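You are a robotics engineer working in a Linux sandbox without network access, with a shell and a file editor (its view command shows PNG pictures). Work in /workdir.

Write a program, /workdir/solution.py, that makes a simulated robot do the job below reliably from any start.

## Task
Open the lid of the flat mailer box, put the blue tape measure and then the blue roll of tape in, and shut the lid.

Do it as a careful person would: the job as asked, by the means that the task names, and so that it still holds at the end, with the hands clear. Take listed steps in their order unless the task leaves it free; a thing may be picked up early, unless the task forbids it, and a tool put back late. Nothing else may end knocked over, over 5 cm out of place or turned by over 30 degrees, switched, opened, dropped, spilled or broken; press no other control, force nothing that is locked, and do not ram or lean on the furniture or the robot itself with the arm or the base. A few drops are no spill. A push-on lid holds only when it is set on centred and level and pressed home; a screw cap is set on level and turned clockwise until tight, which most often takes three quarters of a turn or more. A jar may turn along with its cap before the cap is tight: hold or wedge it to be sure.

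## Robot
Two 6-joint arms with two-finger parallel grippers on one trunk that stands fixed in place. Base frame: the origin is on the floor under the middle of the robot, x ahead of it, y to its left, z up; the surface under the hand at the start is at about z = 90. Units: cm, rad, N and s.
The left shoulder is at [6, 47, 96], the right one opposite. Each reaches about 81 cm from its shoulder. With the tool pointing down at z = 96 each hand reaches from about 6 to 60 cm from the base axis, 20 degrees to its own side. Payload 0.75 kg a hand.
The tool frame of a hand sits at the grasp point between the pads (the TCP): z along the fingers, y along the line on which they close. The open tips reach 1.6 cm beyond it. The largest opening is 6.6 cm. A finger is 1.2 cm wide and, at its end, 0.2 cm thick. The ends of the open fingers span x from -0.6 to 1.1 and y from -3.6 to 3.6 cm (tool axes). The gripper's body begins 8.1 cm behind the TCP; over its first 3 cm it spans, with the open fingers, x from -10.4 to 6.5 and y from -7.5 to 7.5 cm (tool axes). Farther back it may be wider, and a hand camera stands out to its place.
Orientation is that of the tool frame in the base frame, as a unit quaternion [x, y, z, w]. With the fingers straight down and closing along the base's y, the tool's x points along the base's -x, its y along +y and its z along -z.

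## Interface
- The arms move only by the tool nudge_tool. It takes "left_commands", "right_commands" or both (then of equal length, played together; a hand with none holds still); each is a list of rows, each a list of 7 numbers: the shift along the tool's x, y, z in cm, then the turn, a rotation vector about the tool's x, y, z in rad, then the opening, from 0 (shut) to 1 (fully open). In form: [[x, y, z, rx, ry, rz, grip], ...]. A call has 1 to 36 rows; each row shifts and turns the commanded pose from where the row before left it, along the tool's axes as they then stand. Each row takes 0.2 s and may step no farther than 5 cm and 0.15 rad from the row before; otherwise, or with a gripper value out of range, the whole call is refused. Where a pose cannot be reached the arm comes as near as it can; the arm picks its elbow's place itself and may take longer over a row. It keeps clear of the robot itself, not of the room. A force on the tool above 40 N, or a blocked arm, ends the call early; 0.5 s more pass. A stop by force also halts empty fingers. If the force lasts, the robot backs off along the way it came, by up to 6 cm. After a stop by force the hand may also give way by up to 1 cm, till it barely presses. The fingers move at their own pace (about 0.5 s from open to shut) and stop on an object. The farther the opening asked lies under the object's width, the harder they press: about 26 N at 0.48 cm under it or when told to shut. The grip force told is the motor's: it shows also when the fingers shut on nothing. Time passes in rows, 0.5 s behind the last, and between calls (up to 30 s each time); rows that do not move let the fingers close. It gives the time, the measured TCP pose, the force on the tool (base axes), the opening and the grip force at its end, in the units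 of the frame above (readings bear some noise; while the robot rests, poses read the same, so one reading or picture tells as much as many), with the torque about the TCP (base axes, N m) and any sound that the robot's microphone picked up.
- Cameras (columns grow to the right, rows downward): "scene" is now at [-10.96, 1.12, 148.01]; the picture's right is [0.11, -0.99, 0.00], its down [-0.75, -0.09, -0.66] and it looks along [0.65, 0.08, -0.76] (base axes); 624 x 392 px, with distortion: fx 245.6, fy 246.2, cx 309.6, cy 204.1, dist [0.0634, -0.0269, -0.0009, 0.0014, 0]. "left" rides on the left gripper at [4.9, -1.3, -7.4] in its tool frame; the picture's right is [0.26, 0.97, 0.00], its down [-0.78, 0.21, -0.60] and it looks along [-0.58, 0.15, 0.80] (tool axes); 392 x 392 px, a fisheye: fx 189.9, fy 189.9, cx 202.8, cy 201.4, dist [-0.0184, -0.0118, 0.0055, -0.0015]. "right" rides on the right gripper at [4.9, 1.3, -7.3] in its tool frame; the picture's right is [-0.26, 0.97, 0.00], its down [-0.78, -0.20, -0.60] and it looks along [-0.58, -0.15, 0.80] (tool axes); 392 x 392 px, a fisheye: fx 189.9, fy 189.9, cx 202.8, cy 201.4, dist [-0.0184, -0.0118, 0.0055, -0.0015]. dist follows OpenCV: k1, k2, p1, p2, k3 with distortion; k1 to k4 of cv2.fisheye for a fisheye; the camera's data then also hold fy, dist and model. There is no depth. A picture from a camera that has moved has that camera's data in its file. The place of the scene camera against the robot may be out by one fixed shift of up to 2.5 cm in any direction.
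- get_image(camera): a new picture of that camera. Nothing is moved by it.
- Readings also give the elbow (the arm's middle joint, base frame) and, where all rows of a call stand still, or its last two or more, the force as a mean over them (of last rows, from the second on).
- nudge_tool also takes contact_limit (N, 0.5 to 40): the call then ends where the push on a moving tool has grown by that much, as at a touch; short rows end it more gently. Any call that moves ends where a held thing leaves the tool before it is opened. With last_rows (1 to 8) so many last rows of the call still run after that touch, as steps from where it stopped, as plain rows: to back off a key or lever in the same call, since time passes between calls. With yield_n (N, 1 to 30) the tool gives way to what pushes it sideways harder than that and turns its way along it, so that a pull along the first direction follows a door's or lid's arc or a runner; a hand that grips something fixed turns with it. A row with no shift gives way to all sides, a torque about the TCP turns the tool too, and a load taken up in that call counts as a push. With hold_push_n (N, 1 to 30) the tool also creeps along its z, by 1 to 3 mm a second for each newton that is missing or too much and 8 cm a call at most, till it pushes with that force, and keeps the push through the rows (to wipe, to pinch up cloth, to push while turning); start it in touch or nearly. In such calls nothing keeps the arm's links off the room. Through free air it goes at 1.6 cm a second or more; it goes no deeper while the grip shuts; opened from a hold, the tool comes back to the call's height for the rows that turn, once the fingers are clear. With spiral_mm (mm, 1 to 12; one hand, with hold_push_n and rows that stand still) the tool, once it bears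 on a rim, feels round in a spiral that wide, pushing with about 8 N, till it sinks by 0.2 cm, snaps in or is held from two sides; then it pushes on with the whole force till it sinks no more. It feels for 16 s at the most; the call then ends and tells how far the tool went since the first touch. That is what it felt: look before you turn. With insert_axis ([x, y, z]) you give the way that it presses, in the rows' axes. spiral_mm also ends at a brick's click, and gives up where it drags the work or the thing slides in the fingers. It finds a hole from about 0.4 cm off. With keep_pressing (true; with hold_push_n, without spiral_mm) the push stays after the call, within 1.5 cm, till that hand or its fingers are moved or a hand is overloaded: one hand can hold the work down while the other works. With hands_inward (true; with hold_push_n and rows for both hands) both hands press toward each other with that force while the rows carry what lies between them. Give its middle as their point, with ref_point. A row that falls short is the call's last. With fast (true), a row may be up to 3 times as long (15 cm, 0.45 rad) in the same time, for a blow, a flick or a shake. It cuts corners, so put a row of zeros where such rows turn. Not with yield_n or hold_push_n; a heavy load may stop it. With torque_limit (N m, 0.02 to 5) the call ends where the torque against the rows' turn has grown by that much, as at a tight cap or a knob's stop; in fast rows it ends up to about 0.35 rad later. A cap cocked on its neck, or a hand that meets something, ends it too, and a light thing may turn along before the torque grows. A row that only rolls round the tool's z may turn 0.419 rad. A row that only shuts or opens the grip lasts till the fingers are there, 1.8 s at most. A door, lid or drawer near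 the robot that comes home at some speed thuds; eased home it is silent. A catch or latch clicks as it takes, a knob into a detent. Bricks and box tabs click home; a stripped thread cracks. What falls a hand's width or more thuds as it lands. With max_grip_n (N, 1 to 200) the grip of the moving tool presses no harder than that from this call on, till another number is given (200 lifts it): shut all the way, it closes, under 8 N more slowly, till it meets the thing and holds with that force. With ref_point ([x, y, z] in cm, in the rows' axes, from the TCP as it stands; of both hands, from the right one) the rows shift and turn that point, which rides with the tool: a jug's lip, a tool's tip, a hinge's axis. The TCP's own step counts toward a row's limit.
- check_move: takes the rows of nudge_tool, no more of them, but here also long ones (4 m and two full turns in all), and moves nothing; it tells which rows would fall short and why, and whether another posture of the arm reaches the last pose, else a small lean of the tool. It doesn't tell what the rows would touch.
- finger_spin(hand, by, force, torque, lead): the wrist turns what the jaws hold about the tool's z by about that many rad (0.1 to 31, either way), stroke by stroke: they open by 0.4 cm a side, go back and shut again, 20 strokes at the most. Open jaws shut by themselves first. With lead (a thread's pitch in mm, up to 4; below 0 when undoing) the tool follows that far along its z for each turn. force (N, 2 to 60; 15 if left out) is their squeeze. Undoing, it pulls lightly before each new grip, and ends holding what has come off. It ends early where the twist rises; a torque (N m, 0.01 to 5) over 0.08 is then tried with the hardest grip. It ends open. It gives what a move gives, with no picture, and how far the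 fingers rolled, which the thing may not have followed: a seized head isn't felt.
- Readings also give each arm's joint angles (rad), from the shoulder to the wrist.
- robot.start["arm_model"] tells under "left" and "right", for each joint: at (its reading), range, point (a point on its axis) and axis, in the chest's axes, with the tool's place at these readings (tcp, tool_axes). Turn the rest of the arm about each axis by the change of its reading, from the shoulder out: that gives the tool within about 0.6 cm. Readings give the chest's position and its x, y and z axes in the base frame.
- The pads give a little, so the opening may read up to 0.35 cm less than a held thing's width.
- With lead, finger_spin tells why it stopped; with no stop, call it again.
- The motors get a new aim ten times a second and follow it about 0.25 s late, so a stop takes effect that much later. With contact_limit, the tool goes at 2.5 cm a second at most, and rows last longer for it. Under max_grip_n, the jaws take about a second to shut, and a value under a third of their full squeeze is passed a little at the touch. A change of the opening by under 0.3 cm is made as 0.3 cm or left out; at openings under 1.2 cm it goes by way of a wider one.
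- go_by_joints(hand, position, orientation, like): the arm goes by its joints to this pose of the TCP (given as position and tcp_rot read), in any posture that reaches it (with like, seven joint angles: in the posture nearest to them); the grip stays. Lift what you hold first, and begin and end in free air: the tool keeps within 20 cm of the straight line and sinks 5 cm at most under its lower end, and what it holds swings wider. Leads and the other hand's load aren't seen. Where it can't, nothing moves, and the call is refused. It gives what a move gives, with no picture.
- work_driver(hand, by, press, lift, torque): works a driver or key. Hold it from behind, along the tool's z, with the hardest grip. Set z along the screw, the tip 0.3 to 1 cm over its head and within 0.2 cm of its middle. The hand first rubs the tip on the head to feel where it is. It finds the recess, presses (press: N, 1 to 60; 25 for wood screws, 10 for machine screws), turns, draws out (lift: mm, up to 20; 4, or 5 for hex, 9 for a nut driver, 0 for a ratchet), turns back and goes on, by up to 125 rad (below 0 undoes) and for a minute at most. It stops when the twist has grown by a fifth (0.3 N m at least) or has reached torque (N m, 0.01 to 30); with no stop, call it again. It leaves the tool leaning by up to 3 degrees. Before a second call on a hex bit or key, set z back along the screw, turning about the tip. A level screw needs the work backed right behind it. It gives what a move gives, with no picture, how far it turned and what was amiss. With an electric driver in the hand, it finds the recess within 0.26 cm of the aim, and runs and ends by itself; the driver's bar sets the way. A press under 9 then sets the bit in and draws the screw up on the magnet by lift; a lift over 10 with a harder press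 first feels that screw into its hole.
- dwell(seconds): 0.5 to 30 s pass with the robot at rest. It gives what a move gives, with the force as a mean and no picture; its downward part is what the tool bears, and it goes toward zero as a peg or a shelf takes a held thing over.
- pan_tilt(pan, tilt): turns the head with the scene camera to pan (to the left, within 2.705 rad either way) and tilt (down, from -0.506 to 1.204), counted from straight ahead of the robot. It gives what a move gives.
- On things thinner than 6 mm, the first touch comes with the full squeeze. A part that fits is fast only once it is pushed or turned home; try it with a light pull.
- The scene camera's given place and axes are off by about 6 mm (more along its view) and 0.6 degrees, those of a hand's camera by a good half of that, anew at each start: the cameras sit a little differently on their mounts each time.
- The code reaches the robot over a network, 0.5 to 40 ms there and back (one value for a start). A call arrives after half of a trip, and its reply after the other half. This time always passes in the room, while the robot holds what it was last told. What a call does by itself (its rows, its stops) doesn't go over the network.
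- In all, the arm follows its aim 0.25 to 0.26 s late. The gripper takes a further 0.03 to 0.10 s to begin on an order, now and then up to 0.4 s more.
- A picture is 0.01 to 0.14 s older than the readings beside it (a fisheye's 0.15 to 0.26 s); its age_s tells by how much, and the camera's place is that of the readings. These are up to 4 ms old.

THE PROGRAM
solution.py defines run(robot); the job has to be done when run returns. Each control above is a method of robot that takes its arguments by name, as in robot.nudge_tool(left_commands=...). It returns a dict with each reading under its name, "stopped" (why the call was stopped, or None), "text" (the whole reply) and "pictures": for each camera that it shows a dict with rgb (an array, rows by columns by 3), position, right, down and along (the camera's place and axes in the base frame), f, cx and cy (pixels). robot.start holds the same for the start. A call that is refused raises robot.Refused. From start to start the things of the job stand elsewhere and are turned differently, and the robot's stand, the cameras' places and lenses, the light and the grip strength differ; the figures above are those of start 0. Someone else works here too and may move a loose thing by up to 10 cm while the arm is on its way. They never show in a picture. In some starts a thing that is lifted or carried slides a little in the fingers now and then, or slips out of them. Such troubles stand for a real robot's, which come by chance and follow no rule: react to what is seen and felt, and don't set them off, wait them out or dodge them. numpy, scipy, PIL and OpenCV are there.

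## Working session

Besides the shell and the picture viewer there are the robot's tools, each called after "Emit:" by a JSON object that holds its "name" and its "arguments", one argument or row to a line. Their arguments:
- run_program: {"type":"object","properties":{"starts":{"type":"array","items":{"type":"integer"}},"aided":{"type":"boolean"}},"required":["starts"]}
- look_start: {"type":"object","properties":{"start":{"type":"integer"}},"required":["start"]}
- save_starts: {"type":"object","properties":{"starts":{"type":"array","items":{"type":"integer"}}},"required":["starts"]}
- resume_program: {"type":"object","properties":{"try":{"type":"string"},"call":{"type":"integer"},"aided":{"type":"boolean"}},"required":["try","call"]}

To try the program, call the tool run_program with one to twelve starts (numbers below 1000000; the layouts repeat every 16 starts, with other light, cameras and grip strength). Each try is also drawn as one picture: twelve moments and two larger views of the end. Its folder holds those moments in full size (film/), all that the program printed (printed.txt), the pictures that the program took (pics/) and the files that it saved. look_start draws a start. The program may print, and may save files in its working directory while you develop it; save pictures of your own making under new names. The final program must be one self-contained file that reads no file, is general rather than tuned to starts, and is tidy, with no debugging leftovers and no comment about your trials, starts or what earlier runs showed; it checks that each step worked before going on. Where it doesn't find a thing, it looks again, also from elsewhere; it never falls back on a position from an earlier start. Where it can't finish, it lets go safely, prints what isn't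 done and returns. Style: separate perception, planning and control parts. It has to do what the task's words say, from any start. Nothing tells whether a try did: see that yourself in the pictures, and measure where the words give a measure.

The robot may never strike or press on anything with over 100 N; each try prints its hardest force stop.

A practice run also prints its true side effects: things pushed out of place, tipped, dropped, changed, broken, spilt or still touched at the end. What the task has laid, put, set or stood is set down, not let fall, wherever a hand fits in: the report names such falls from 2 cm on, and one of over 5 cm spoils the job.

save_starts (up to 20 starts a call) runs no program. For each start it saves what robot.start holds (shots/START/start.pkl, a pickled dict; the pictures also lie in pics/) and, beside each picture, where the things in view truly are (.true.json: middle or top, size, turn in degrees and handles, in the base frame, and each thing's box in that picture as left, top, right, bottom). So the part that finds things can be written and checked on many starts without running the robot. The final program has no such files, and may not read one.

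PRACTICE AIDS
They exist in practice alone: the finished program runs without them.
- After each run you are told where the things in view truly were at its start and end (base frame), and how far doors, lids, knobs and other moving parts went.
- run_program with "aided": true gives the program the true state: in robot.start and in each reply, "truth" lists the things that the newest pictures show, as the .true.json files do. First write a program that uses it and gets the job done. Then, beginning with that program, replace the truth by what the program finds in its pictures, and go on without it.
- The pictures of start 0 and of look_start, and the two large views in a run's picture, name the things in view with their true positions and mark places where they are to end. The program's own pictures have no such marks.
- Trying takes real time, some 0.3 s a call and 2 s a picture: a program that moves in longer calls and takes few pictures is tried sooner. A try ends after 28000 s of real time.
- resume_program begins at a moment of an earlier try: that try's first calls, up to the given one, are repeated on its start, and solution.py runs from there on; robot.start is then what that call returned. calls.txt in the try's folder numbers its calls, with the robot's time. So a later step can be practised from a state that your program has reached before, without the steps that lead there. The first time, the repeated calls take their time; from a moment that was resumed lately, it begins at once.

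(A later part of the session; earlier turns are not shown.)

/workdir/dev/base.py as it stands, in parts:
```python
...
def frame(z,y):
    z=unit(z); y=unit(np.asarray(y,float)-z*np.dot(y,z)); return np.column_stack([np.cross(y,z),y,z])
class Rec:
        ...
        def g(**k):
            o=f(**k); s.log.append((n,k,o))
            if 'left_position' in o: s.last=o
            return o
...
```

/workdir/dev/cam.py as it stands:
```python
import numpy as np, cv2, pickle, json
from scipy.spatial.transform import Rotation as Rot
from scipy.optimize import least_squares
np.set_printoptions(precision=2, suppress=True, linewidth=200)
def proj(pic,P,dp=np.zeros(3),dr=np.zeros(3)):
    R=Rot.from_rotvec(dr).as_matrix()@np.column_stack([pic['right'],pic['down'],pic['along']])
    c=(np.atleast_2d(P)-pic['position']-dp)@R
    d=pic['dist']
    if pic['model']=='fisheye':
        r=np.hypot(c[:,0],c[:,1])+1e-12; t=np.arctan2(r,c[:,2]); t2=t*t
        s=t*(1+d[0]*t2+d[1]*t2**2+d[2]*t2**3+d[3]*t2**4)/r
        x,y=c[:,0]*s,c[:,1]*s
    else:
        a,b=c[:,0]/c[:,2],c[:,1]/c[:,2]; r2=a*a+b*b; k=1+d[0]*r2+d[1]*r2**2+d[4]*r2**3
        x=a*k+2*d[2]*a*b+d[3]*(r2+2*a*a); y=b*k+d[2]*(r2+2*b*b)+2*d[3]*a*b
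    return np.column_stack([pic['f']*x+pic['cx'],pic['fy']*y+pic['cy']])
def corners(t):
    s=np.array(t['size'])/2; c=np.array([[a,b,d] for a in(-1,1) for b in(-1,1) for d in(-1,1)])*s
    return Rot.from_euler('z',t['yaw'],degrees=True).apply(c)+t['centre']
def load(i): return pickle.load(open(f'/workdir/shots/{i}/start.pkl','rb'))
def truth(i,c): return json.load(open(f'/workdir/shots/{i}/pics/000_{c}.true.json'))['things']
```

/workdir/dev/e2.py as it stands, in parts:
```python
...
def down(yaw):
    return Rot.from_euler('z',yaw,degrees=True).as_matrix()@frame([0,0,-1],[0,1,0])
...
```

View /workdir/dev/m0.png

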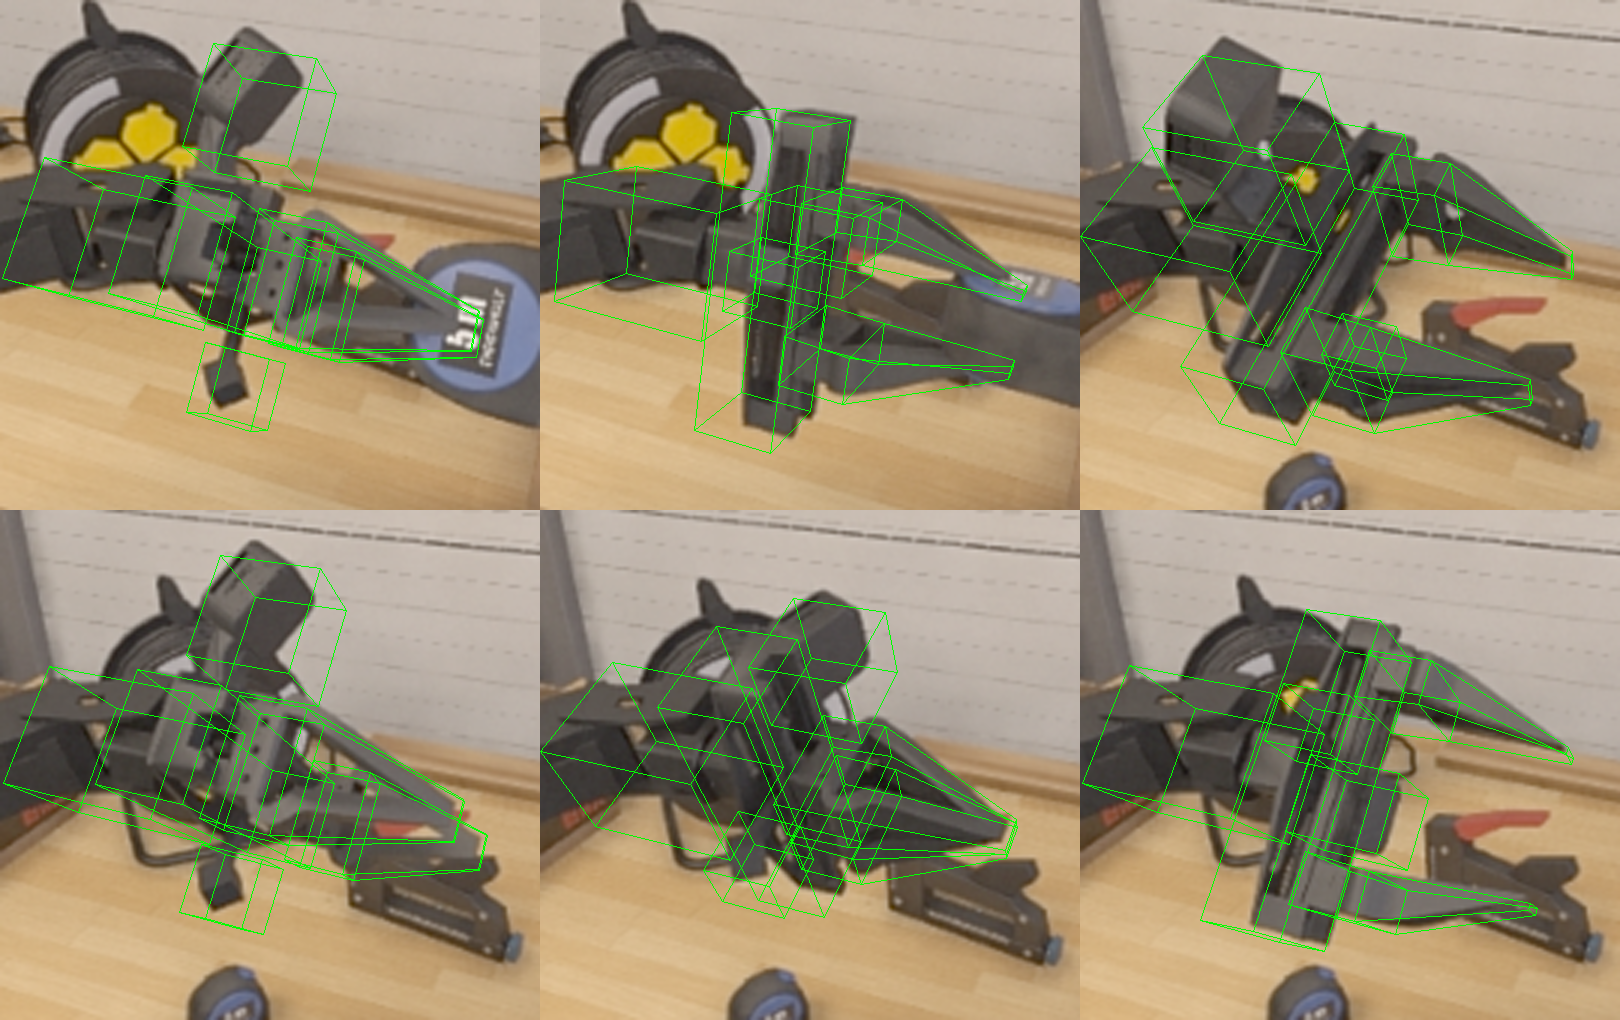

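```bash
mkdir -p /workdir/src && cd /workdir && cat > src/a_head.py <<'E'
"""Open the flat mailer box, put the tape measure and then the roll of tape in, and shut it.

The box has no wall at one end. A hand slides its open fingers round the lid's edge there, like a
fork, and swings the lid. If the other hand does the packing, the first one keeps the lid up;
otherwise it lays the lid right back and takes it up again afterwards.

Parts: geometry, models, perception, planning, control, the job.
Lengths are in cm, angles in rad; a pose is a 4 x 4 matrix, and most functions take stacks of them.
"""
import itertools
from dataclasses import dataclass, field, replace

import cv2
import numpy as np
from scipy import ndimage
from scipy.spatial.transform import Rotation

# ======================================================================================
# Geometry
# ======================================================================================

X, Y, Z = np.eye(3)
DEG = np.pi / 180


def shift(x=0.0, y=0.0, z=0.0):
    """Pose that only translates."""
    offset = np.stack(np.broadcast_arrays(x, y, z), -1)
    pose = np.tile(np.eye(4), offset.shape[:-1] + (1, 1))
    pose[..., :3, 3] = offset
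    return pose


def twist(vector):
    """Pose that only rotates, by a rotation vector."""
    vector = np.asarray(vector, float)
    pose = np.tile(np.eye(4), vector.shape[:-1] + (1, 1))
    matrices = Rotation.from_rotvec(vector.reshape(-1, 3)).as_matrix()
    pose[..., :3, :3] = matrices.reshape(vector.shape[:-1] + (3, 3))
    return pose


def turn(axis, angle):
    return twist(np.multiply.outer(angle, axis))


def rotation_vector(pose):
    return Rotation.from_matrix(pose[..., :3, :3]).as_rotvec()


def origin(pose):
    return pose[..., :3, 3]


def transform(pose, points):
    """Points (n, 3) given in the pose's frame, as (..., n, 3) in the outer frame."""
    return points @ np.swapaxes(pose[..., :3, :3], -1, -2) + pose[..., None, :3, 3]


def to_local(pose, points):
    return (points - origin(pose)) @ pose[:3, :3]


def length(vectors):
    return np.linalg.norm(vectors, axis=-1)


def unit(vectors):
    return vectors / np.maximum(length(vectors), 1e-9)[..., None]


def dot(a, b):
    return np.sum(a * b, -1)


def wrap(angle):
    return (angle + np.pi) % (2 * np.pi) - np.pi


def grid(*axes):
    """All combinations of the values, as one flat array for each axis."""
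    return [a.ravel() for a in np.meshgrid(*axes, indexing="ij")]


DOWN = turn(Y, np.pi)


@dataclass
class Block:
    """A cuboid that spans low..high in the frame of its pose."""
    pose: np.ndarray
    low: tuple
    high: tuple

    def distance(self, points):
        local = to_local(self.pose, points)
        beyond = np.maximum(np.array(self.low) - local, local - np.array(self.high))
        return length(np.maximum(beyond, 0)) + np.minimum(beyond.max(-1), 0)

    def corners(self):
        return transform(self.pose, np.array(list(itertools.product(*zip(self.low, self.high)))))


class Trouble(Exception):
    """A step cannot be done."""


E
cat > src/b_models.py <<'E'
# ======================================================================================
# Models of the box, the things and the hand
# ======================================================================================

BENCH_Z = 90.0
HALF_DEPTH, HALF_LENGTH, WALL_HEIGHT, CARD = 14.5, 21.0, 8.8, 0.4
FLAP_LENGTH, FLAP_ANGLE = 7.0, 43 * DEG
LID_STOP = 150 * DEG


@dataclass
class Box:
    """The mailer box. Its x runs from the hinge to the front wall, its y to the open end."""
    x: float
    y: float
    heading: float
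    lid: float = 0.0

    def pose(self):
        return shift(self.x, self.y, BENCH_Z) @ turn(Z, self.heading)

    def lid_pose(self, angle):
        """The lid's frame: x from the hinge to the free edge, z out of its outer face."""
        return self.pose() @ shift(-HALF_DEPTH, 0, WALL_HEIGHT + CARD / 2) @ turn(Y, -angle)

    def lid_block(self, half_thickness=CARD / 2):
        return Block(self.lid_pose(self.lid), (0, -HALF_LENGTH, -half_thickness),
                     (2 * HALF_DEPTH, HALF_LENGTH, half_thickness))

    def flap_block(self):
        root = shift(0.3 - HALF_DEPTH, HALF_LENGTH - 0.3) @ turn(Z, FLAP_ANGLE)
        return Block(self.pose() @ root, (0, -CARD / 2, 0.5), (FLAP_LENGTH, CARD / 2, WALL_HEIGHT))

    def wall_blocks(self):
        """Hinge wall, front wall and the closed end."""
        d, l, h, pose = HALF_DEPTH, HALF_LENGTH, WALL_HEIGHT, self.pose()
        return [Block(pose, (-d, -l, 0), (CARD - d, l, h)), Block(pose, (d - CARD, -l, 0), (d, l, h)),
                Block(pose, (-d, -l, 0), (d, CARD - l, h))]

    def depth_inside(self, points):
        """How far points lie inside the outline of the box, seen from above."""
        local = np.abs(to_local(self.pose(), points))
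        return np.minimum(HALF_DEPTH - local[..., 0], HALF_LENGTH - local[..., 1])


@dataclass(frozen=True)
class Shape:
    """A thing at rest: a hull over the origin of its frame, and how it is to be gripped."""
    name: str
    hull: np.ndarray = field(compare=False)
    width: float
    grip_yaws: tuple = field(compare=False)
    grip_shifts: tuple = field(compare=False)
    tip_height: float = field(compare=False)
    openings: tuple = field(compare=False)


def ring(radius, count, start=0.0, end=2 * np.pi):
    angles = np.linspace(start, end, count, endpoint=end - start < 6)
    return radius * np.column_stack([np.cos(angles), np.sin(angles)])


ROLL_RADIUS, ROLL_HEIGHT = 2.5, 1.9
MEASURE_OUTLINE = np.vstack([ring(3.3, 13, 0, np.pi) + (0, 3.4), [(-3.3, 0), (3.3, 0)]])

ROLL = Shape("roll of tape", np.array([(x, y, z) for x, y in ring(ROLL_RADIUS, 24) for z in (0, ROLL_HEIGHT)]),
             2 * ROLL_RADIUS, tuple(np.arange(24) * 15 * DEG), (0.0,), 0.45, (6.6,))
MEASURE = Shape("tape measure", np.array([(x, y, z) for x, z in MEASURE_OUTLINE for y in (-1.6, 1.6)]),
                3.2, (0.0, np.pi), (0.0, -1.0, 1.0), 2.9, (6.6, 5.2))


@dataclass
class Thing:
    shape: Shape
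    x: float
    y: float
    yaw: float = 0.0
    z: float = BENCH_Z

    def pose(self):
        return shift(self.x, self.y, self.z) @ turn(Z, self.yaw)

    def block(self):
        return Block(self.pose(), self.shape.hull.min(0), self.shape.hull.max(0))


FULL_OPENING, TIP_REACH, TIP_HALF_WIDTH, PAD_MIDDLE = 6.6, 1.6, 0.85, 0.25
FINGER_SECTIONS = ((1.25, 0.5, 0.35), (0.2, 0.75, 0.45), (-1.3, 1.0, 0.65), (-3.0, 1.25, 0.9),
                   (-5.0, 1.55, 1.2), (-7.0, 1.5, 1.3))
BODY_BALLS = np.array([(x, y, -9.7, 1.8) for x in (-0.8, 1.1) for y in (-6, -3, 0, 3, 6)]
                      + [(5.2, y, -7.9, 1.4) for y in (-1.3, 1.3)]
                      + [(-8.7, 0, -11.3, 3.1), (-5, 0, -12, 2.2), (3.3, 0, -9, 1.6),
                         (0, 0, -13.5, 3.2), (0, 0, -17, 3.5)])


def finger_balls(opening):
    """Balls (x, y, z, radius) in the tool frame that cover both fingers."""
    return np.array([(PAD_MIDDLE + k * spread, side * (opening / 2 + radius), z, radius)
                     for z, spread, radius in FINGER_SECTIONS for k in (-1, 0, 1) for side in (-1, 1)])


def hand_balls(opening):
    return np.vstack([finger_balls(opening), BODY_BALLS])


E
cat > src/d_plan.py <<'E'
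# ======================================================================================
# Planning
# ======================================================================================

ARM_RADIUS = 4.0
NO_WAY = 1000.0


def shortfall(value, wanted):
    """Cost of having less of a margin than wanted: 0 when there is enough, 1 when there is none."""
    return np.maximum(1 - value / wanted, 0) ** 2


class Arm:
    """Elbow-up inverse kinematics of one arm, to judge poses by."""

    def __init__(self, side, start):
        model = start["arm_model"][side]
        points = np.array(model["point"]) + start["chest position"]
        self.shoulder = points[1]
        upper, fore = points[3] - points[1], points[5] - points[3]
        self.upper, self.fore = length(upper), length(fore)
        self.hand = length(np.array(model["tcp"]) - model["point"][5])
        self.limits = np.array(model["range"])[[1, 3, 4, 5, 6]]
        self.shoulder_zero = model["at"][1] + np.arctan2(upper[2], upper[0])
        self.elbow_zero = model["at"][3] - np.arccos(dot(unit(upper), unit(fore)))

    def posture(self, poses):
        """Elbow, wrist, and the angles of the five joints after the first."""
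        pointing = poses[..., :3, 2]
        wrist = origin(poses) - self.hand * pointing
        span = wrist - self.shoulder
        outward = unit(span * (1, 1, 0))
        reach = length(span)
        cosine = (self.upper ** 2 + reach ** 2 - self.fore ** 2) / (2 * self.upper * reach)
        rise = np.arcsin(span[..., 2] / reach) + np.arccos(np.clip(cosine, -1, 1))
        upper = outward * np.cos(rise)[..., None] + Z * np.sin(rise)[..., None]
        elbow = self.shoulder + self.upper * upper
        fore = unit(wrist - elbow)
        elbow_axis, wrist_axis = np.cross(Z, outward), unit(np.cross(fore, pointing))

        def angle_about(axis, a, b):
            return np.arctan2(dot(np.cross(a, b), axis), dot(a, b))

        joints = np.stack([self.shoulder_zero - rise, self.elbow_zero + angle_about(elbow_axis, upper, fore),
                           angle_about(fore, elbow_axis, wrist_axis), angle_about(wrist_axis, fore, pointing),
                           angle_about(pointing, wrist_axis, poses[..., :3, 1])], -1)
        return elbow, wrist, joints

    def strain(self, poses):
        """Cost of poses near the end of the reach, a joint's limit or a singular posture."""
        _, wrist, joints = self.posture(poses)
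        span = wrist - self.shoulder
        to_limit = np.minimum(joints - self.limits[:, 0], self.limits[:, 1] - joints)
        margins = np.stack([(self.upper + self.fore - 0.7 - length(span)) / 4.0,
                            (length(span[..., :2]) - 9) / 10.0,
                            (span[..., 0] + 3) / 8.0,
                            (joints[..., 3] - 0.25) / 0.35,
                            (to_limit[..., [0, 1, 3]].min(-1) - 0.04) / 0.2,
                            (to_limit[..., [2, 4]].min(-1) - 0.2) / 0.6], -1)
        return 3 * shortfall(margins, 1).sum(-1) + NO_WAY * (margins.min(-1) < 0)

    def link_points(self, poses):
        """Points along the forearm and the upper arm."""
        elbow, wrist, _ = self.posture(poses)
        steps = np.linspace(0, 1, 6)[:, None]
        return np.concatenate([wrist[..., None, :] + steps * (elbow - wrist)[..., None, :],
                               elbow[..., None, :] + steps[1:4] * (self.shoulder - elbow)[..., None, :]], -2)


@dataclass
class Room:
    """What a hand has to keep clear of: known blocks, and other clutter (anything with a distance)."""
    blocks: list
    clutter: object

    def distance(self, points):
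        return np.min([solid.distance(points) for solid in self.blocks + [self.clutter]], 0)

    def clearance(self, poses, balls):
        return (self.distance(transform(poses, balls[:, :3])) - balls[:, 3]).min(-1)

    def cost(self, arm, poses, balls):
        """Cost of holding the tool, with these balls round it, at each of the poses."""
        cost = arm.strain(poses)
        fit = cost < NO_WAY
        if fit.any():
            chosen = poses[fit]
            links = arm.link_points(chosen)
            link_room = np.minimum(self.distance(links), links[..., 2] - BENCH_Z).min(-1) - ARM_RADIUS
            body_height = (transform(chosen, BODY_BALLS[:, :3])[..., 2] - BODY_BALLS[:, 3]).min(-1)
            cost[fit] += crowding(np.min([self.clearance(chosen, balls), link_room, body_height - BENCH_Z], 0))
        return cost


def crowding(clearance):
    return 2 * shortfall(clearance, 4.0) + 20 * shortfall(clearance, 1.8)


def between(start, end, long_way=False):
    """Poses on a straight line; the lean from straight down and the yaw change evenly along it."""
    def lean_and_yaw(pose):
        pointing = pose[:3, 2]
        lean = unit(np.cross(-Z, pointing)) * np.arccos(np.clip(-pointing[2], -1, 1))
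        level = twist(-lean) @ pose @ DOWN
        return lean, np.arctan2(level[1, 0], level[0, 0])

    (lean0, yaw0), (lean1, yaw1) = lean_and_yaw(start), lean_and_yaw(end)
    swing = wrap(yaw1 - yaw0)
    if long_way:
        swing -= np.sign(swing) * 2 * np.pi
    way = origin(end) - origin(start)
    count = int(max(length(way) / 2.0, (abs(swing) + length(lean1 - lean0)) / 0.1)) + 1
    part = np.arange(1, count + 1) / count
    return (shift(*(origin(start) + part[:, None] * way).T) @ twist(lean0 + part[:, None] * (lean1 - lean0))
            @ turn(Z, yaw0 + part * swing) @ DOWN)


def plan_travel(arm, room, start, goal, balls):
    """A free path from start to goal: straight, or over a higher level, or round a point aside."""
    def raised(pose, height):
        return shift(z=max(height - pose[2, 3], 0)) @ pose

    routes = [[start, goal]]
    lowest = min(start[2, 3], goal[2, 3])
    for height in lowest + np.array([2.5, 5, 7.5, 10, 13, 16, 20]):
        routes.append([start, raised(start, height), raised(goal, height), goal])
    for x, y, height in itertools.product((28, 36), (14, 28), (108, 114)):
        aside = shift(x, np.sign(arm.shoulder[1]) * y, height) @ DOWN
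        routes.append([start, aside, raised(goal, height), goal])
        routes.append([start, raised(start, height), aside, goal])
    best_cost, best = NO_WAY, None
    for route, long_way in itertools.product(routes, (False, True)):
        swings = [length(rotation_vector(np.linalg.inv(a) @ b)) for a, b in zip(route, route[1:])]
        if long_way and max(swings) < 0.5:
            continue
        path = np.concatenate([between(a, b, long_way and swing == max(swings))
                               for a, b, swing in zip(route, route[1:], swings)])
        costs = room.cost(arm, path, balls)
        cost = costs.max() + 0.15 * costs.sum() + 0.05 * len(path)
        if cost < best_cost:
            best_cost, best = cost, path
    if best is None:
        raise Trouble("found no way for the arm")
    return best


# ---- the lid ----

FORK_DEPTH, FORK_STANDOFF = 3.2, 7.5


def fork_pose(box, lid_angle, radius, flip, pitch, slant):
    """Tool pose with the lid's edge midway between the open fingers.

    pitch tips the fingers out of the lid's plane, slant turns them within it.
    """
    tip = TIP_REACH * np.cos(slant)
    inward = FORK_DEPTH - tip * np.cos(pitch) + FULL_OPENING / 2 * np.abs(np.sin(pitch))
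    above = tip * np.sin(pitch) - FORK_DEPTH * np.tan(pitch) / 2
    return (box.lid_pose(lid_angle) @ shift(radius, HALF_LENGTH - inward, above)
            @ turn(X, pitch) @ turn(Z, slant) @ turn(X, np.pi / 2) @ turn(Z, flip))


def backed_off(pose):
    return pose @ shift(z=-FORK_STANDOFF)


@dataclass
class Swing:
    """How the fork stands on the lid at each angle of a swing."""
    angles: np.ndarray
    radius: float
    flip: float
    pitches: np.ndarray
    slants: np.ndarray

    def poses(self, box, angles):
        order = np.argsort(self.angles)
        pitch, slant = (np.interp(angles, self.angles[order], values[order]) for values in (self.pitches, self.slants))
        return fork_pose(box, angles, self.radius, self.flip, pitch, slant)


def plan_swing(arm, room, box, end_angle, leave_at_end):
    """The cheapest way to fork the lid where it is and to swing it to end_angle."""
    angles = np.linspace(box.lid, end_angle, int(abs(end_angle - box.lid) / (13 * DEG)) + 2)
    pitch, slant = grid(np.arange(-30, 36, 7.2) * DEG, np.arange(-40, 51, 10) * DEG)
    change = np.hypot(pitch[:, None] - pitch, slant[:, None] - slant)
    change = np.where(change < 13 * DEG, 10 * change ** 2, NO_WAY)
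    balls = hand_balls(FULL_OPENING)
    best_cost, best = NO_WAY, None
    for radius, flip in itertools.product((13, 15.5, 18, 20.5, 23), (0, np.pi)):
        total, trail = None, []
        for angle in angles:
            poses = fork_pose(box, angle, radius, flip, pitch, slant)
            lid = replace(box, lid=angle).lid_block(half_thickness=2.0)
            body_room = (lid.distance(transform(poses, BODY_BALLS[:, :3])) - BODY_BALLS[:, 3]).min(-1)
            cost = room.cost(arm, poses, balls) + crowding(body_room + 1) + 2 * pitch ** 2 + 0.5 * slant ** 2
            if angle == angles[0] or (angle == angles[-1] and leave_at_end):
                cost = 2 * cost + room.cost(arm, backed_off(poses), balls)
            if total is None:
                total = cost
            else:
                trail.append(np.argmin(total + change, 1))
                total = cost + np.min(total + change, 1)
        cost = total.min() + 0.05 * (23 - radius) ** 2
        if cost < best_cost:
            picks = [total.argmin()]
            for back in reversed(trail):
                picks.insert(0, back[picks[0]])
            best_cost, best = cost, Swing(angles, radius, flip, pitch[picks], slant[picks])
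    if best is None:
        raise Trouble("the lid is out of reach")
    best.cost = best_cost
    return best


# ---- the things ----

LEANS = np.array([0, 10, 20, 28, 36, 44]) * DEG
HOVER = 7.0


def grip_pose(shape, yaw, along, lean):
    """Tool pose in a thing's frame; the hand leans back about the line on which the fingers close."""
    height = shape.tip_height + 0.6 * np.cos(lean) + TIP_HALF_WIDTH * np.abs(np.sin(lean))
    return turn(Z, yaw) @ shift(along, 0, height) @ turn(Y, -lean) @ DOWN @ shift(-PAD_MIDDLE, 0, 0.6 - TIP_REACH)


def release_opening(shape):
    return min(shape.width + 2.0, FULL_OPENING)


def vertical_cost(arm, room, poses, balls, rise):
    """Cost of poses that are reached from straight above."""
    cost = room.cost(arm, poses, balls)
    for height in (rise / 2, rise):
        fit = cost < NO_WAY
        cost[fit] = np.maximum(cost[fit], room.cost(arm, shift(z=height) @ poses[fit], balls))
    return cost


@dataclass
class Grip:
    in_thing: np.ndarray
    lean: float
    opening: float
    cost: float


def plan_grip(arm, room, thing, lean):
    shape = thing.shape
    yaw, along = grid(shape.grip_yaws, shape.grip_shifts)
    in_thing = grip_pose(shape, yaw, along, lean)
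    poses = thing.pose() @ in_thing
    wrist_roll = arm.posture(poses)[2][:, 4]
    grips = []
    for opening in shape.openings:
        cost = (vertical_cost(arm, room, poses, hand_balls(opening), HOVER)
                + np.abs(along) + (FULL_OPENING - opening) + 0.2 * wrist_roll ** 2)
        grips.append(Grip(in_thing[cost.argmin()], lean, opening, cost.min()))
    return min(grips, key=lambda grip: grip.cost)


@dataclass
class Drop:
    """Where a thing is set down, and the tool's pose then."""
    thing: Thing
    tool: np.ndarray
    cost: float


def plan_drop(arm, room, box, shape, in_thing, keep_free=None):
    """The best place in the box for a thing held so; keep_free are balls that it must not be near."""
    across, along = grid(np.arange(-9, 9.1, 2.25), np.arange(-15.5, 15.6, 1.55))
    spots = transform(box.pose(), np.column_stack([across, along, np.full(len(along), CARD)]))
    spot_index, skew = grid(np.arange(len(spots)), np.arange(-60, 61, 20) * DEG)
    spots, along = spots[spot_index], along[spot_index]
    outward = spots - arm.shoulder
    facing = in_thing @ DOWN
    yaw = np.arctan2(outward[:, 1], outward[:, 0]) + skew - np.arctan2(-facing[0, 1], facing[1, 1])
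    places = shift(*spots.T) @ turn(Z, yaw)
    cost = 0.3 * skew ** 2 + 4 * shortfall(HALF_LENGTH - along, 12.0) + arm.strain(places @ in_thing)
    good = np.argsort(cost)[:500]
    places, cost = places[good], cost[good]
    body = transform(places, shape.hull[::3])
    cost += vertical_cost(arm, room, places @ in_thing, hand_balls(release_opening(shape)), 11.0)
    cost += crowding(room.distance(body).min(-1))
    if keep_free is not None:
        cost += crowding((length(body[:, :, None] - keep_free[:, :3]) - keep_free[:, 3]).min((1, 2))) / 2
    best = cost.argmin()
    x, y, z = origin(places[best])
    return Drop(Thing(shape, x, y, yaw[good][best], z), places[best] @ in_thing, cost[best])


def room_for(arm, room, box, shape):
    """Balls round the hand and a thing where that is best set down."""
    drops = [plan_drop(arm, room, box, shape, grip_pose(shape, 0, 0, lean)) for lean in LEANS]
    drop = drops[int(np.argmin([d.cost + 4 * lean ** 2 for d, lean in zip(drops, LEANS)]))]
    balls = np.vstack([hand_balls(FULL_OPENING), (0, 0, 0, shape.width / 2)])
    return np.column_stack([transform(drop.tool, balls[:, :3]), balls[:, 3]])


def plan_transfer(arm, room, box, thing, keep_free):
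    """A grip that suits both the place where the thing is and a place in the box."""
    options = []
    for lean in LEANS:
        grip = plan_grip(arm, room, thing, lean)
        drop = plan_drop(arm, room, box, thing.shape, grip.in_thing, keep_free)
        options.append((grip.cost + drop.cost + 4 * lean ** 2, grip, drop))
    cost, grip, drop = min(options, key=lambda option: option[0])
    if cost >= NO_WAY:
        raise Trouble(f"the {thing.shape.name} cannot be reached and brought into the box")
    return grip, drop


E
cat > dev/plan_test.py <<'E'
import sys,time; sys.path.insert(0,'/workdir/dev')
from cam import load, truth
exec(''.join(open(f'/workdir/src/{n}.py').read() for n in ['a_head','b_models','d_plan']))
np.set_printoptions(precision=1, suppress=True, linewidth=200)
class TC:
    def __init__(s,bl): s.bl=bl
    def distance(s,p): return np.min([b.distance(p) for b in s.bl],0)
def world(i):
    T={}
    for c in ['scene','left','right']:
        for t in truth(i,c): T[t['name']]=t
    b=T['white-lined mailer box']; box=Box(*b['centre'][:2],(b['yaw']-90)*DEG)
    m=T['tape measure']; r=T['insulating tape roll']; g=T['staple gun']
    gun=Block(shift(*g['centre'][:2],90)@turn(Z,g['yaw']*DEG),(-9.7,-1.6,0),(9.7,1.6,12)); lev=Block(gun.pose,(-8,-1.6,0),(4,1.6,16.5))
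    back=Block(shift(),(box.x+20,-100,90),(200,100,110))
    return box,Thing(MEASURE,*m['centre'][:2],m['yaw']*DEG),Thing(ROLL,*r['centre'][:2]),TC([gun,lev,back])
if __name__=='__main__':
  for i in range(16):
    s=load(i); box,tm,ro,cl=world(i); t0=time.time()
    near=np.cos(box.heading)>0
    arm=Arm('left' if near else 'right',s); L=Arm('left',s)
    fixed=box.wall_blocks()+[box.flap_block()]
    room=Room(fixed+[tm.block(),ro.block()],cl)
    try:
        sw=plan_swing(arm,room,box,(150 if near else 116)*DEG,near)
        P=sw.poses(box,sw.angles)
        print(i,'B' if near else 'A','swing cost %.1f r %.1f flip %.1f'%(sw.cost,sw.radius,sw.flip),'pitch',(sw.pitches/DEG).round().astype(int)[[0,4,-1]],'slant',(sw.slants/DEG).round().astype(int)[[0,4,-1]],'clear %.1f'%room.clearance(P,hand_balls(6.6)).min(),'strain %.1f'%arm.strain(P).max(),'t %.1f'%(time.time()-t0))
    except Trouble as e: print(i,e)
    box.lid=(150 if near else 118)*DEG; fixed+=[box.lid_block()]
    t0=time.time()
    kf=room_for(L,Room(fixed,cl),box,ROLL)
    other=ro
    for th in (tm,ro):
        room=Room(fixed+[other.block()],cl)
        try: g,d=plan_transfer(L,room,box,th,kf)
        except Trouble as e: print(e); continue
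        print('    ',th.shape.name[:4],'lean %d open %.1f gcost %.1f clear %.1f | drop cost %.1f clear %.1f strain %.1f'%(g.lean/DEG+.5,g.opening,g.cost,room.clearance(th.pose()@g.in_thing,hand_balls(g.opening)),d.cost,room.clearance(d.tool,hand_balls(6.6)),L.strain(d.tool)),to_local(box.pose(),origin(d.thing.pose()))[:2],'t %.1f'%(time.time()-t0))
        other=d.thing; kf=None
E
python3 dev/plan_test.py
```

```text
0 A swing cost 2.3 r 20.5 flip 0.0 pitch [ 13  -1 -23] slant [0 0 0] clear 2.3 strain 0.0 t 1.0
     tape lean 28 open 6.6 gcost 0.0 clear 9.5 | drop cost 0.5 clear 2.7 strain 0.0 [ -6.8 -10.8] t 1.7
     roll lean 10 open 6.6 gcost 0.2 clear 3.0 | drop cost 0.2 clear 2.7 strain 0.0 [ 4.5 -9.3] t 2.6
1 B swing cost 10.0 r 13.0 flip 0.0 pitch [13  6 -8] slant [0 0 0] clear 1.9 strain 0.6 t 1.4
     tape lean 28 open 6.6 gcost 0.3 clear 4.1 | drop cost 0.5 clear 4.3 strain 0.0 [ 6.8 12.4] t 1.6
     roll lean 20 open 6.6 gcost 0.2 clear 3.5 | drop cost 0.1 clear 3.0 strain 0.0 [-2.2  6.2] t 2.4
2 B swing cost 8.6 r 20.5 flip 3.1 pitch [ 35   6 -30] slant [ 10   0 -10] clear 1.9 strain 0.0 t 1.4
     tape lean 28 open 6.6 gcost 0.7 clear 2.7 | drop cost 1.8 clear 3.8 strain 0.0 [-2.2 12.4] t 1.2
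     roll lean 36 open 6.6 gcost 0.3 clear 5.7 | drop cost 1.6 clear 2.1 strain 0.0 [ 6.8 15.5] t 1.8
3 A swing cost 1.8 r 23.0 flip 0.0 pitch [ 13  -1 -23] slant [0 0 0] clear 2.9 strain 0.0 t 1.0
     tape lean 28 open 6.6 gcost 0.2 clear 2.8 | drop cost 3.2 clear 2.2 strain 0.0 [ 2.2 -9.3] t 1.1
     roll lean 44 open 6.6 gcost 0.8 clear 17.3 | drop cost 11.5 clear 0.6 strain 0.1 [-9.  -7.7] t 1.7
4 A swing cost 2.5 r 23.0 flip 0.0 pitch [ 13  -1 -30] slant [0 0 0] clear 2.9 strain 0.0 t 1.0
     tape lean 36 open 6.6 gcost 0.3 clear 10.4 | drop cost 1.6 clear 1.7 strain 0.0 [ -6.8 -10.8] t 1.2
     roll lean 20 open 6.6 gcost 0.0 clear 7.1 | drop cost 0.8 clear 1.7 strain 0.0 [ 4.5 -9.3] t 1.8
5 B swing cost 8.2 r 23.0 flip 0.0 pitch [13 -1 -8] slant [ 0  0 20] clear 1.7 strain 1.1 t 1.3
     tape lean 36 open 6.6 gcost 1.0 clear 1.9 | drop cost 0.6 clear 2.8 strain 0.0 [ 6.7 12.4] t 1.3
     roll lean 20 open 6.6 gcost 0.3 clear 2.5 | drop cost 0.5 clear 3.1 strain 0.0 [-2.2 12.4] t 1.9
6 A swing cost 1.2 r 23.0 flip 0.0 pitch [ 13  -1 -16] slant [0 0 0] clear 3.4 strain 0.0 t 1.1
     tape lean 28 open 6.6 gcost 0.7 clear 2.3 | drop cost 0.3 clear 2.9 strain 0.0 [4.5 0. ] t 1.7
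     roll lean 10 open 6.6 gcost 0.2 clear 3.1 | drop cost 0.2 clear 2.8 strain 0.0 [  2.3 -10.9] t 2.5
7 A swing cost 2.7 r 23.0 flip 0.0 pitch [ 13  -1 -30] slant [0 0 0] clear 2.9 strain 0.2 t 1.0
     tape lean 36 open 6.6 gcost 0.6 clear 11.5 | drop cost 0.6 clear 1.7 strain 0.0 [ -6.8 -10.8] t 1.3
     roll lean 20 open 6.6 gcost 0.5 clear 1.9 | drop cost 0.5 clear 2.1 strain 0.0 [ 4.5 -9.3] t 2.0
8 A swing cost 3.4 r 20.5 flip 0.0 pitch [ 13  -1 -30] slant [ 0  0 10] clear 2.2 strain 0.0 t 0.8
     tape lean 44 open 6.6 gcost 1.4 clear 12.7 | drop cost 4.4 clear 1.8 strain 0.0 [ 2.2 -7.7] t 0.6
     roll lean 20 open 6.6 gcost 0.0 clear 11.2 | drop cost 47.6 clear -0.9 strain 0.0 [  6.7 -13.9] t 1.0
9 B swing cost 7.0 r 18.0 flip 3.1 pitch [ 28  -1 -30] slant [ 10   0 -10] clear 3.7 strain 0.1 t 1.2
     tape lean 44 open 6.6 gcost 1.6 clear 1.6 | drop cost 1.5 clear 4.1 strain 0.0 [ 6.8 14. ] t 0.8
     roll lean 28 open 6.6 gcost 0.1 clear 8.3 | drop cost 1.0 clear 1.9 strain 0.0 [-2.2 12.4] t 1.3
10 B swing cost 4.9 r 23.0 flip 0.0 pitch [13 -1 -1] slant [20 20 20] clear 2.2 strain 0.5 t 0.9
     tape lean 36 open 6.6 gcost 0.6 clear 3.3 | drop cost 1.7 clear 4.1 strain 0.0 [ 6.8 15.5] t 0.8
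     roll lean 28 open 6.6 gcost 0.0 clear 5.1 | drop cost 0.4 clear 2.3 strain 0.0 [-2.2  9.3] t 1.3
11 A swing cost 2.3 r 23.0 flip 0.0 pitch [ 13  -1 -23] slant [0 0 0] clear 1.8 strain 0.0 t 0.8
     tape lean 28 open 6.6 gcost 1.0 clear 1.8 | drop cost 0.4 clear 4.1 strain 0.0 [ 2.2 -1.5] t 1.4
     roll lean 10 open 6.6 gcost 0.2 clear 2.8 | drop cost 0.4 clear 2.4 strain 0.0 [  4.5 -10.8] t 2.2
12 B swing cost 7.1 r 23.0 flip 0.0 pitch [20 -1 -1] slant [20 20 20] clear 2.7 strain 0.8 t 1.2
     tape lean 36 open 5.2 gcost 6.9 clear 1.1 | drop cost 0.5 clear 2.5 strain 0.0 [-2.2  3.1] t 1.2
     roll lean 20 open 6.6 gcost 0.1 clear 3.6 | drop cost 0.4 clear 3.3 strain 0.0 [-2.2 12.4] t 1.8
13 B swing cost 7.8 r 18.0 flip 3.1 pitch [ 28  -1 -30] slant [ 10   0 -10] clear 3.2 strain 0.3 t 1.1
     tape lean 44 open 6.6 gcost 0.7 clear 15.1 | drop cost 2.1 clear 1.6 strain 0.0 [-4.5  4.7] t 0.8
     roll lean 28 open 6.6 gcost 0.2 clear 3.4 | drop cost 1.1 clear 2.3 strain 0.0 [-2.2 14. ] t 1.1
14 B swing cost 6.2 r 20.5 flip 3.1 pitch [ 28  -1 -30] slant [10  0  0] clear 2.8 strain 0.1 t 0.9
     tape lean 44 open 6.6 gcost 1.0 clear 14.6 | drop cost 5.7 clear 2.1 strain 0.0 [-0.  15.5] t 0.4
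     roll lean 36 open 6.6 gcost 0.2 clear 5.2 | drop cost 47.7 clear -0.9 strain 0.0 [-6.8 14. ] t 0.5
15 B swing cost 13.4 r 18.0 flip 3.1 pitch [ 35   6 -30] slant [ 10   0 -10] clear 2.0 strain 0.5 t 0.8
     tape lean 44 open 6.6 gcost 0.9 clear 9.8 | drop cost 3.0 clear 1.4 strain 0.0 [-2.2  6.2] t 0.5
     roll lean 36 open 6.6 gcost 0.3 clear 3.6 | drop cost 1.4 clear 2.5 strain 0.0 [ 0.  15.5] t 0.7
```

```bash
cd /workdir; python3 -c "
import pickle
L=pickle.load(open('runs/003_start8/log.pkl','rb'))
base=set(L[0][2].keys())
for i,(n,k,o) in enumerate(L):
    ex={a:b for a,b in o.items() if a not in base and 'joints allow' not in a and a!='taken'}
    if ex or o.get('stopped'): print(i,n,o.get('stopped'),ex)
print(L[16][2]['text'][-500:]); print(L[16][2]['pictures'].keys())
"
```

```text
10 nudge_tool None {'left_mean force': [2.41, -1.76, 5.55], 'right_mean force': [-0.43, -0.42, -0.74]}
11 dwell None {'left_mean force': [6.47, -2.58, 8.46], 'right_mean force': [-0.77, -0.36, -1.05]}
15 nudge_tool None {'left hand out of reach, approached as far as the arm can': 'row 5 (row 5: joint 5 at its end (1 is at the shoulder); short by 2.7 cm and 0.0 rad)'}
26 nudge_tool stopped in row 3 (left hand): the force on the tool changed by as much as was asked; the commanded pose now lies on the row's line, as far along as the tool got {'stopped in row 3 (left hand)': "the force on the tool changed by as much as was asked; the commanded pose now lies on the row's line, as far along as the tool got"}
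27 nudge_tool None {'left_mean force': [3.71, 0.08, 1.34], 'right_mean force': [-0.28, 0.08, -0.39]}
37 nudge_tool stopped in row 11 (left hand): the force on the tool changed by as much as was asked; the commanded pose now lies on the row's line, as far along as the tool got {'stopped in row 11 (left hand)': "the force on the tool changed by as much as was asked; the commanded pose now lies on the row's line, as far along as the tool got"}
39 nudge_tool None {'left_mean force': [-6.0, 5.81, -3.19], 'right_mean force': [-0.34, 0.23, -0.14]}
41 nudge_tool None {'left_mean force': [-4.35, 3.69, -4.3], 'right_mean force': [-0.31, -0.14, -0.11]}
46 nudge_tool None {'left_mean force': [-0.95, 1.38, -0.87], 'right_mean force': [-0.15, -0.01, 0.07]}
54 nudge_tool None {'left_mean force': [1.44, -3.84, 0.82], 'right_mean force': [-0.22, 0.02, -0.02]}
, 52.21, 125.91]
right_position: [30.04, -47.01, 115.81]
right_tcp_rot: [0.0, 1.0, -0.001, -0.004]
right_force: [0.1, -1.3, -0.1]
right_torque: [0.06, -0.1, 0.01]
right_width: 6.59
right_grasp_force: 0.1
right_joint angles: [0.002, -0.335, 0.0, 1.585, -0.003, 1.902, 0.0]
right_elbow: [1.82, -47.0, 126.31]
left joints allow a turn about the tool's z of: [1.222, -4.712]
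chest position: [-0.01, 0.0, 96.0]
chest axes: [[1.0, 0.0, 0.0], [0.0, 1.0, 0.0], [0.0, 0.0, 1.0]]
head pan, tilt: [0.351, 0.499]
dict_keys([])
```

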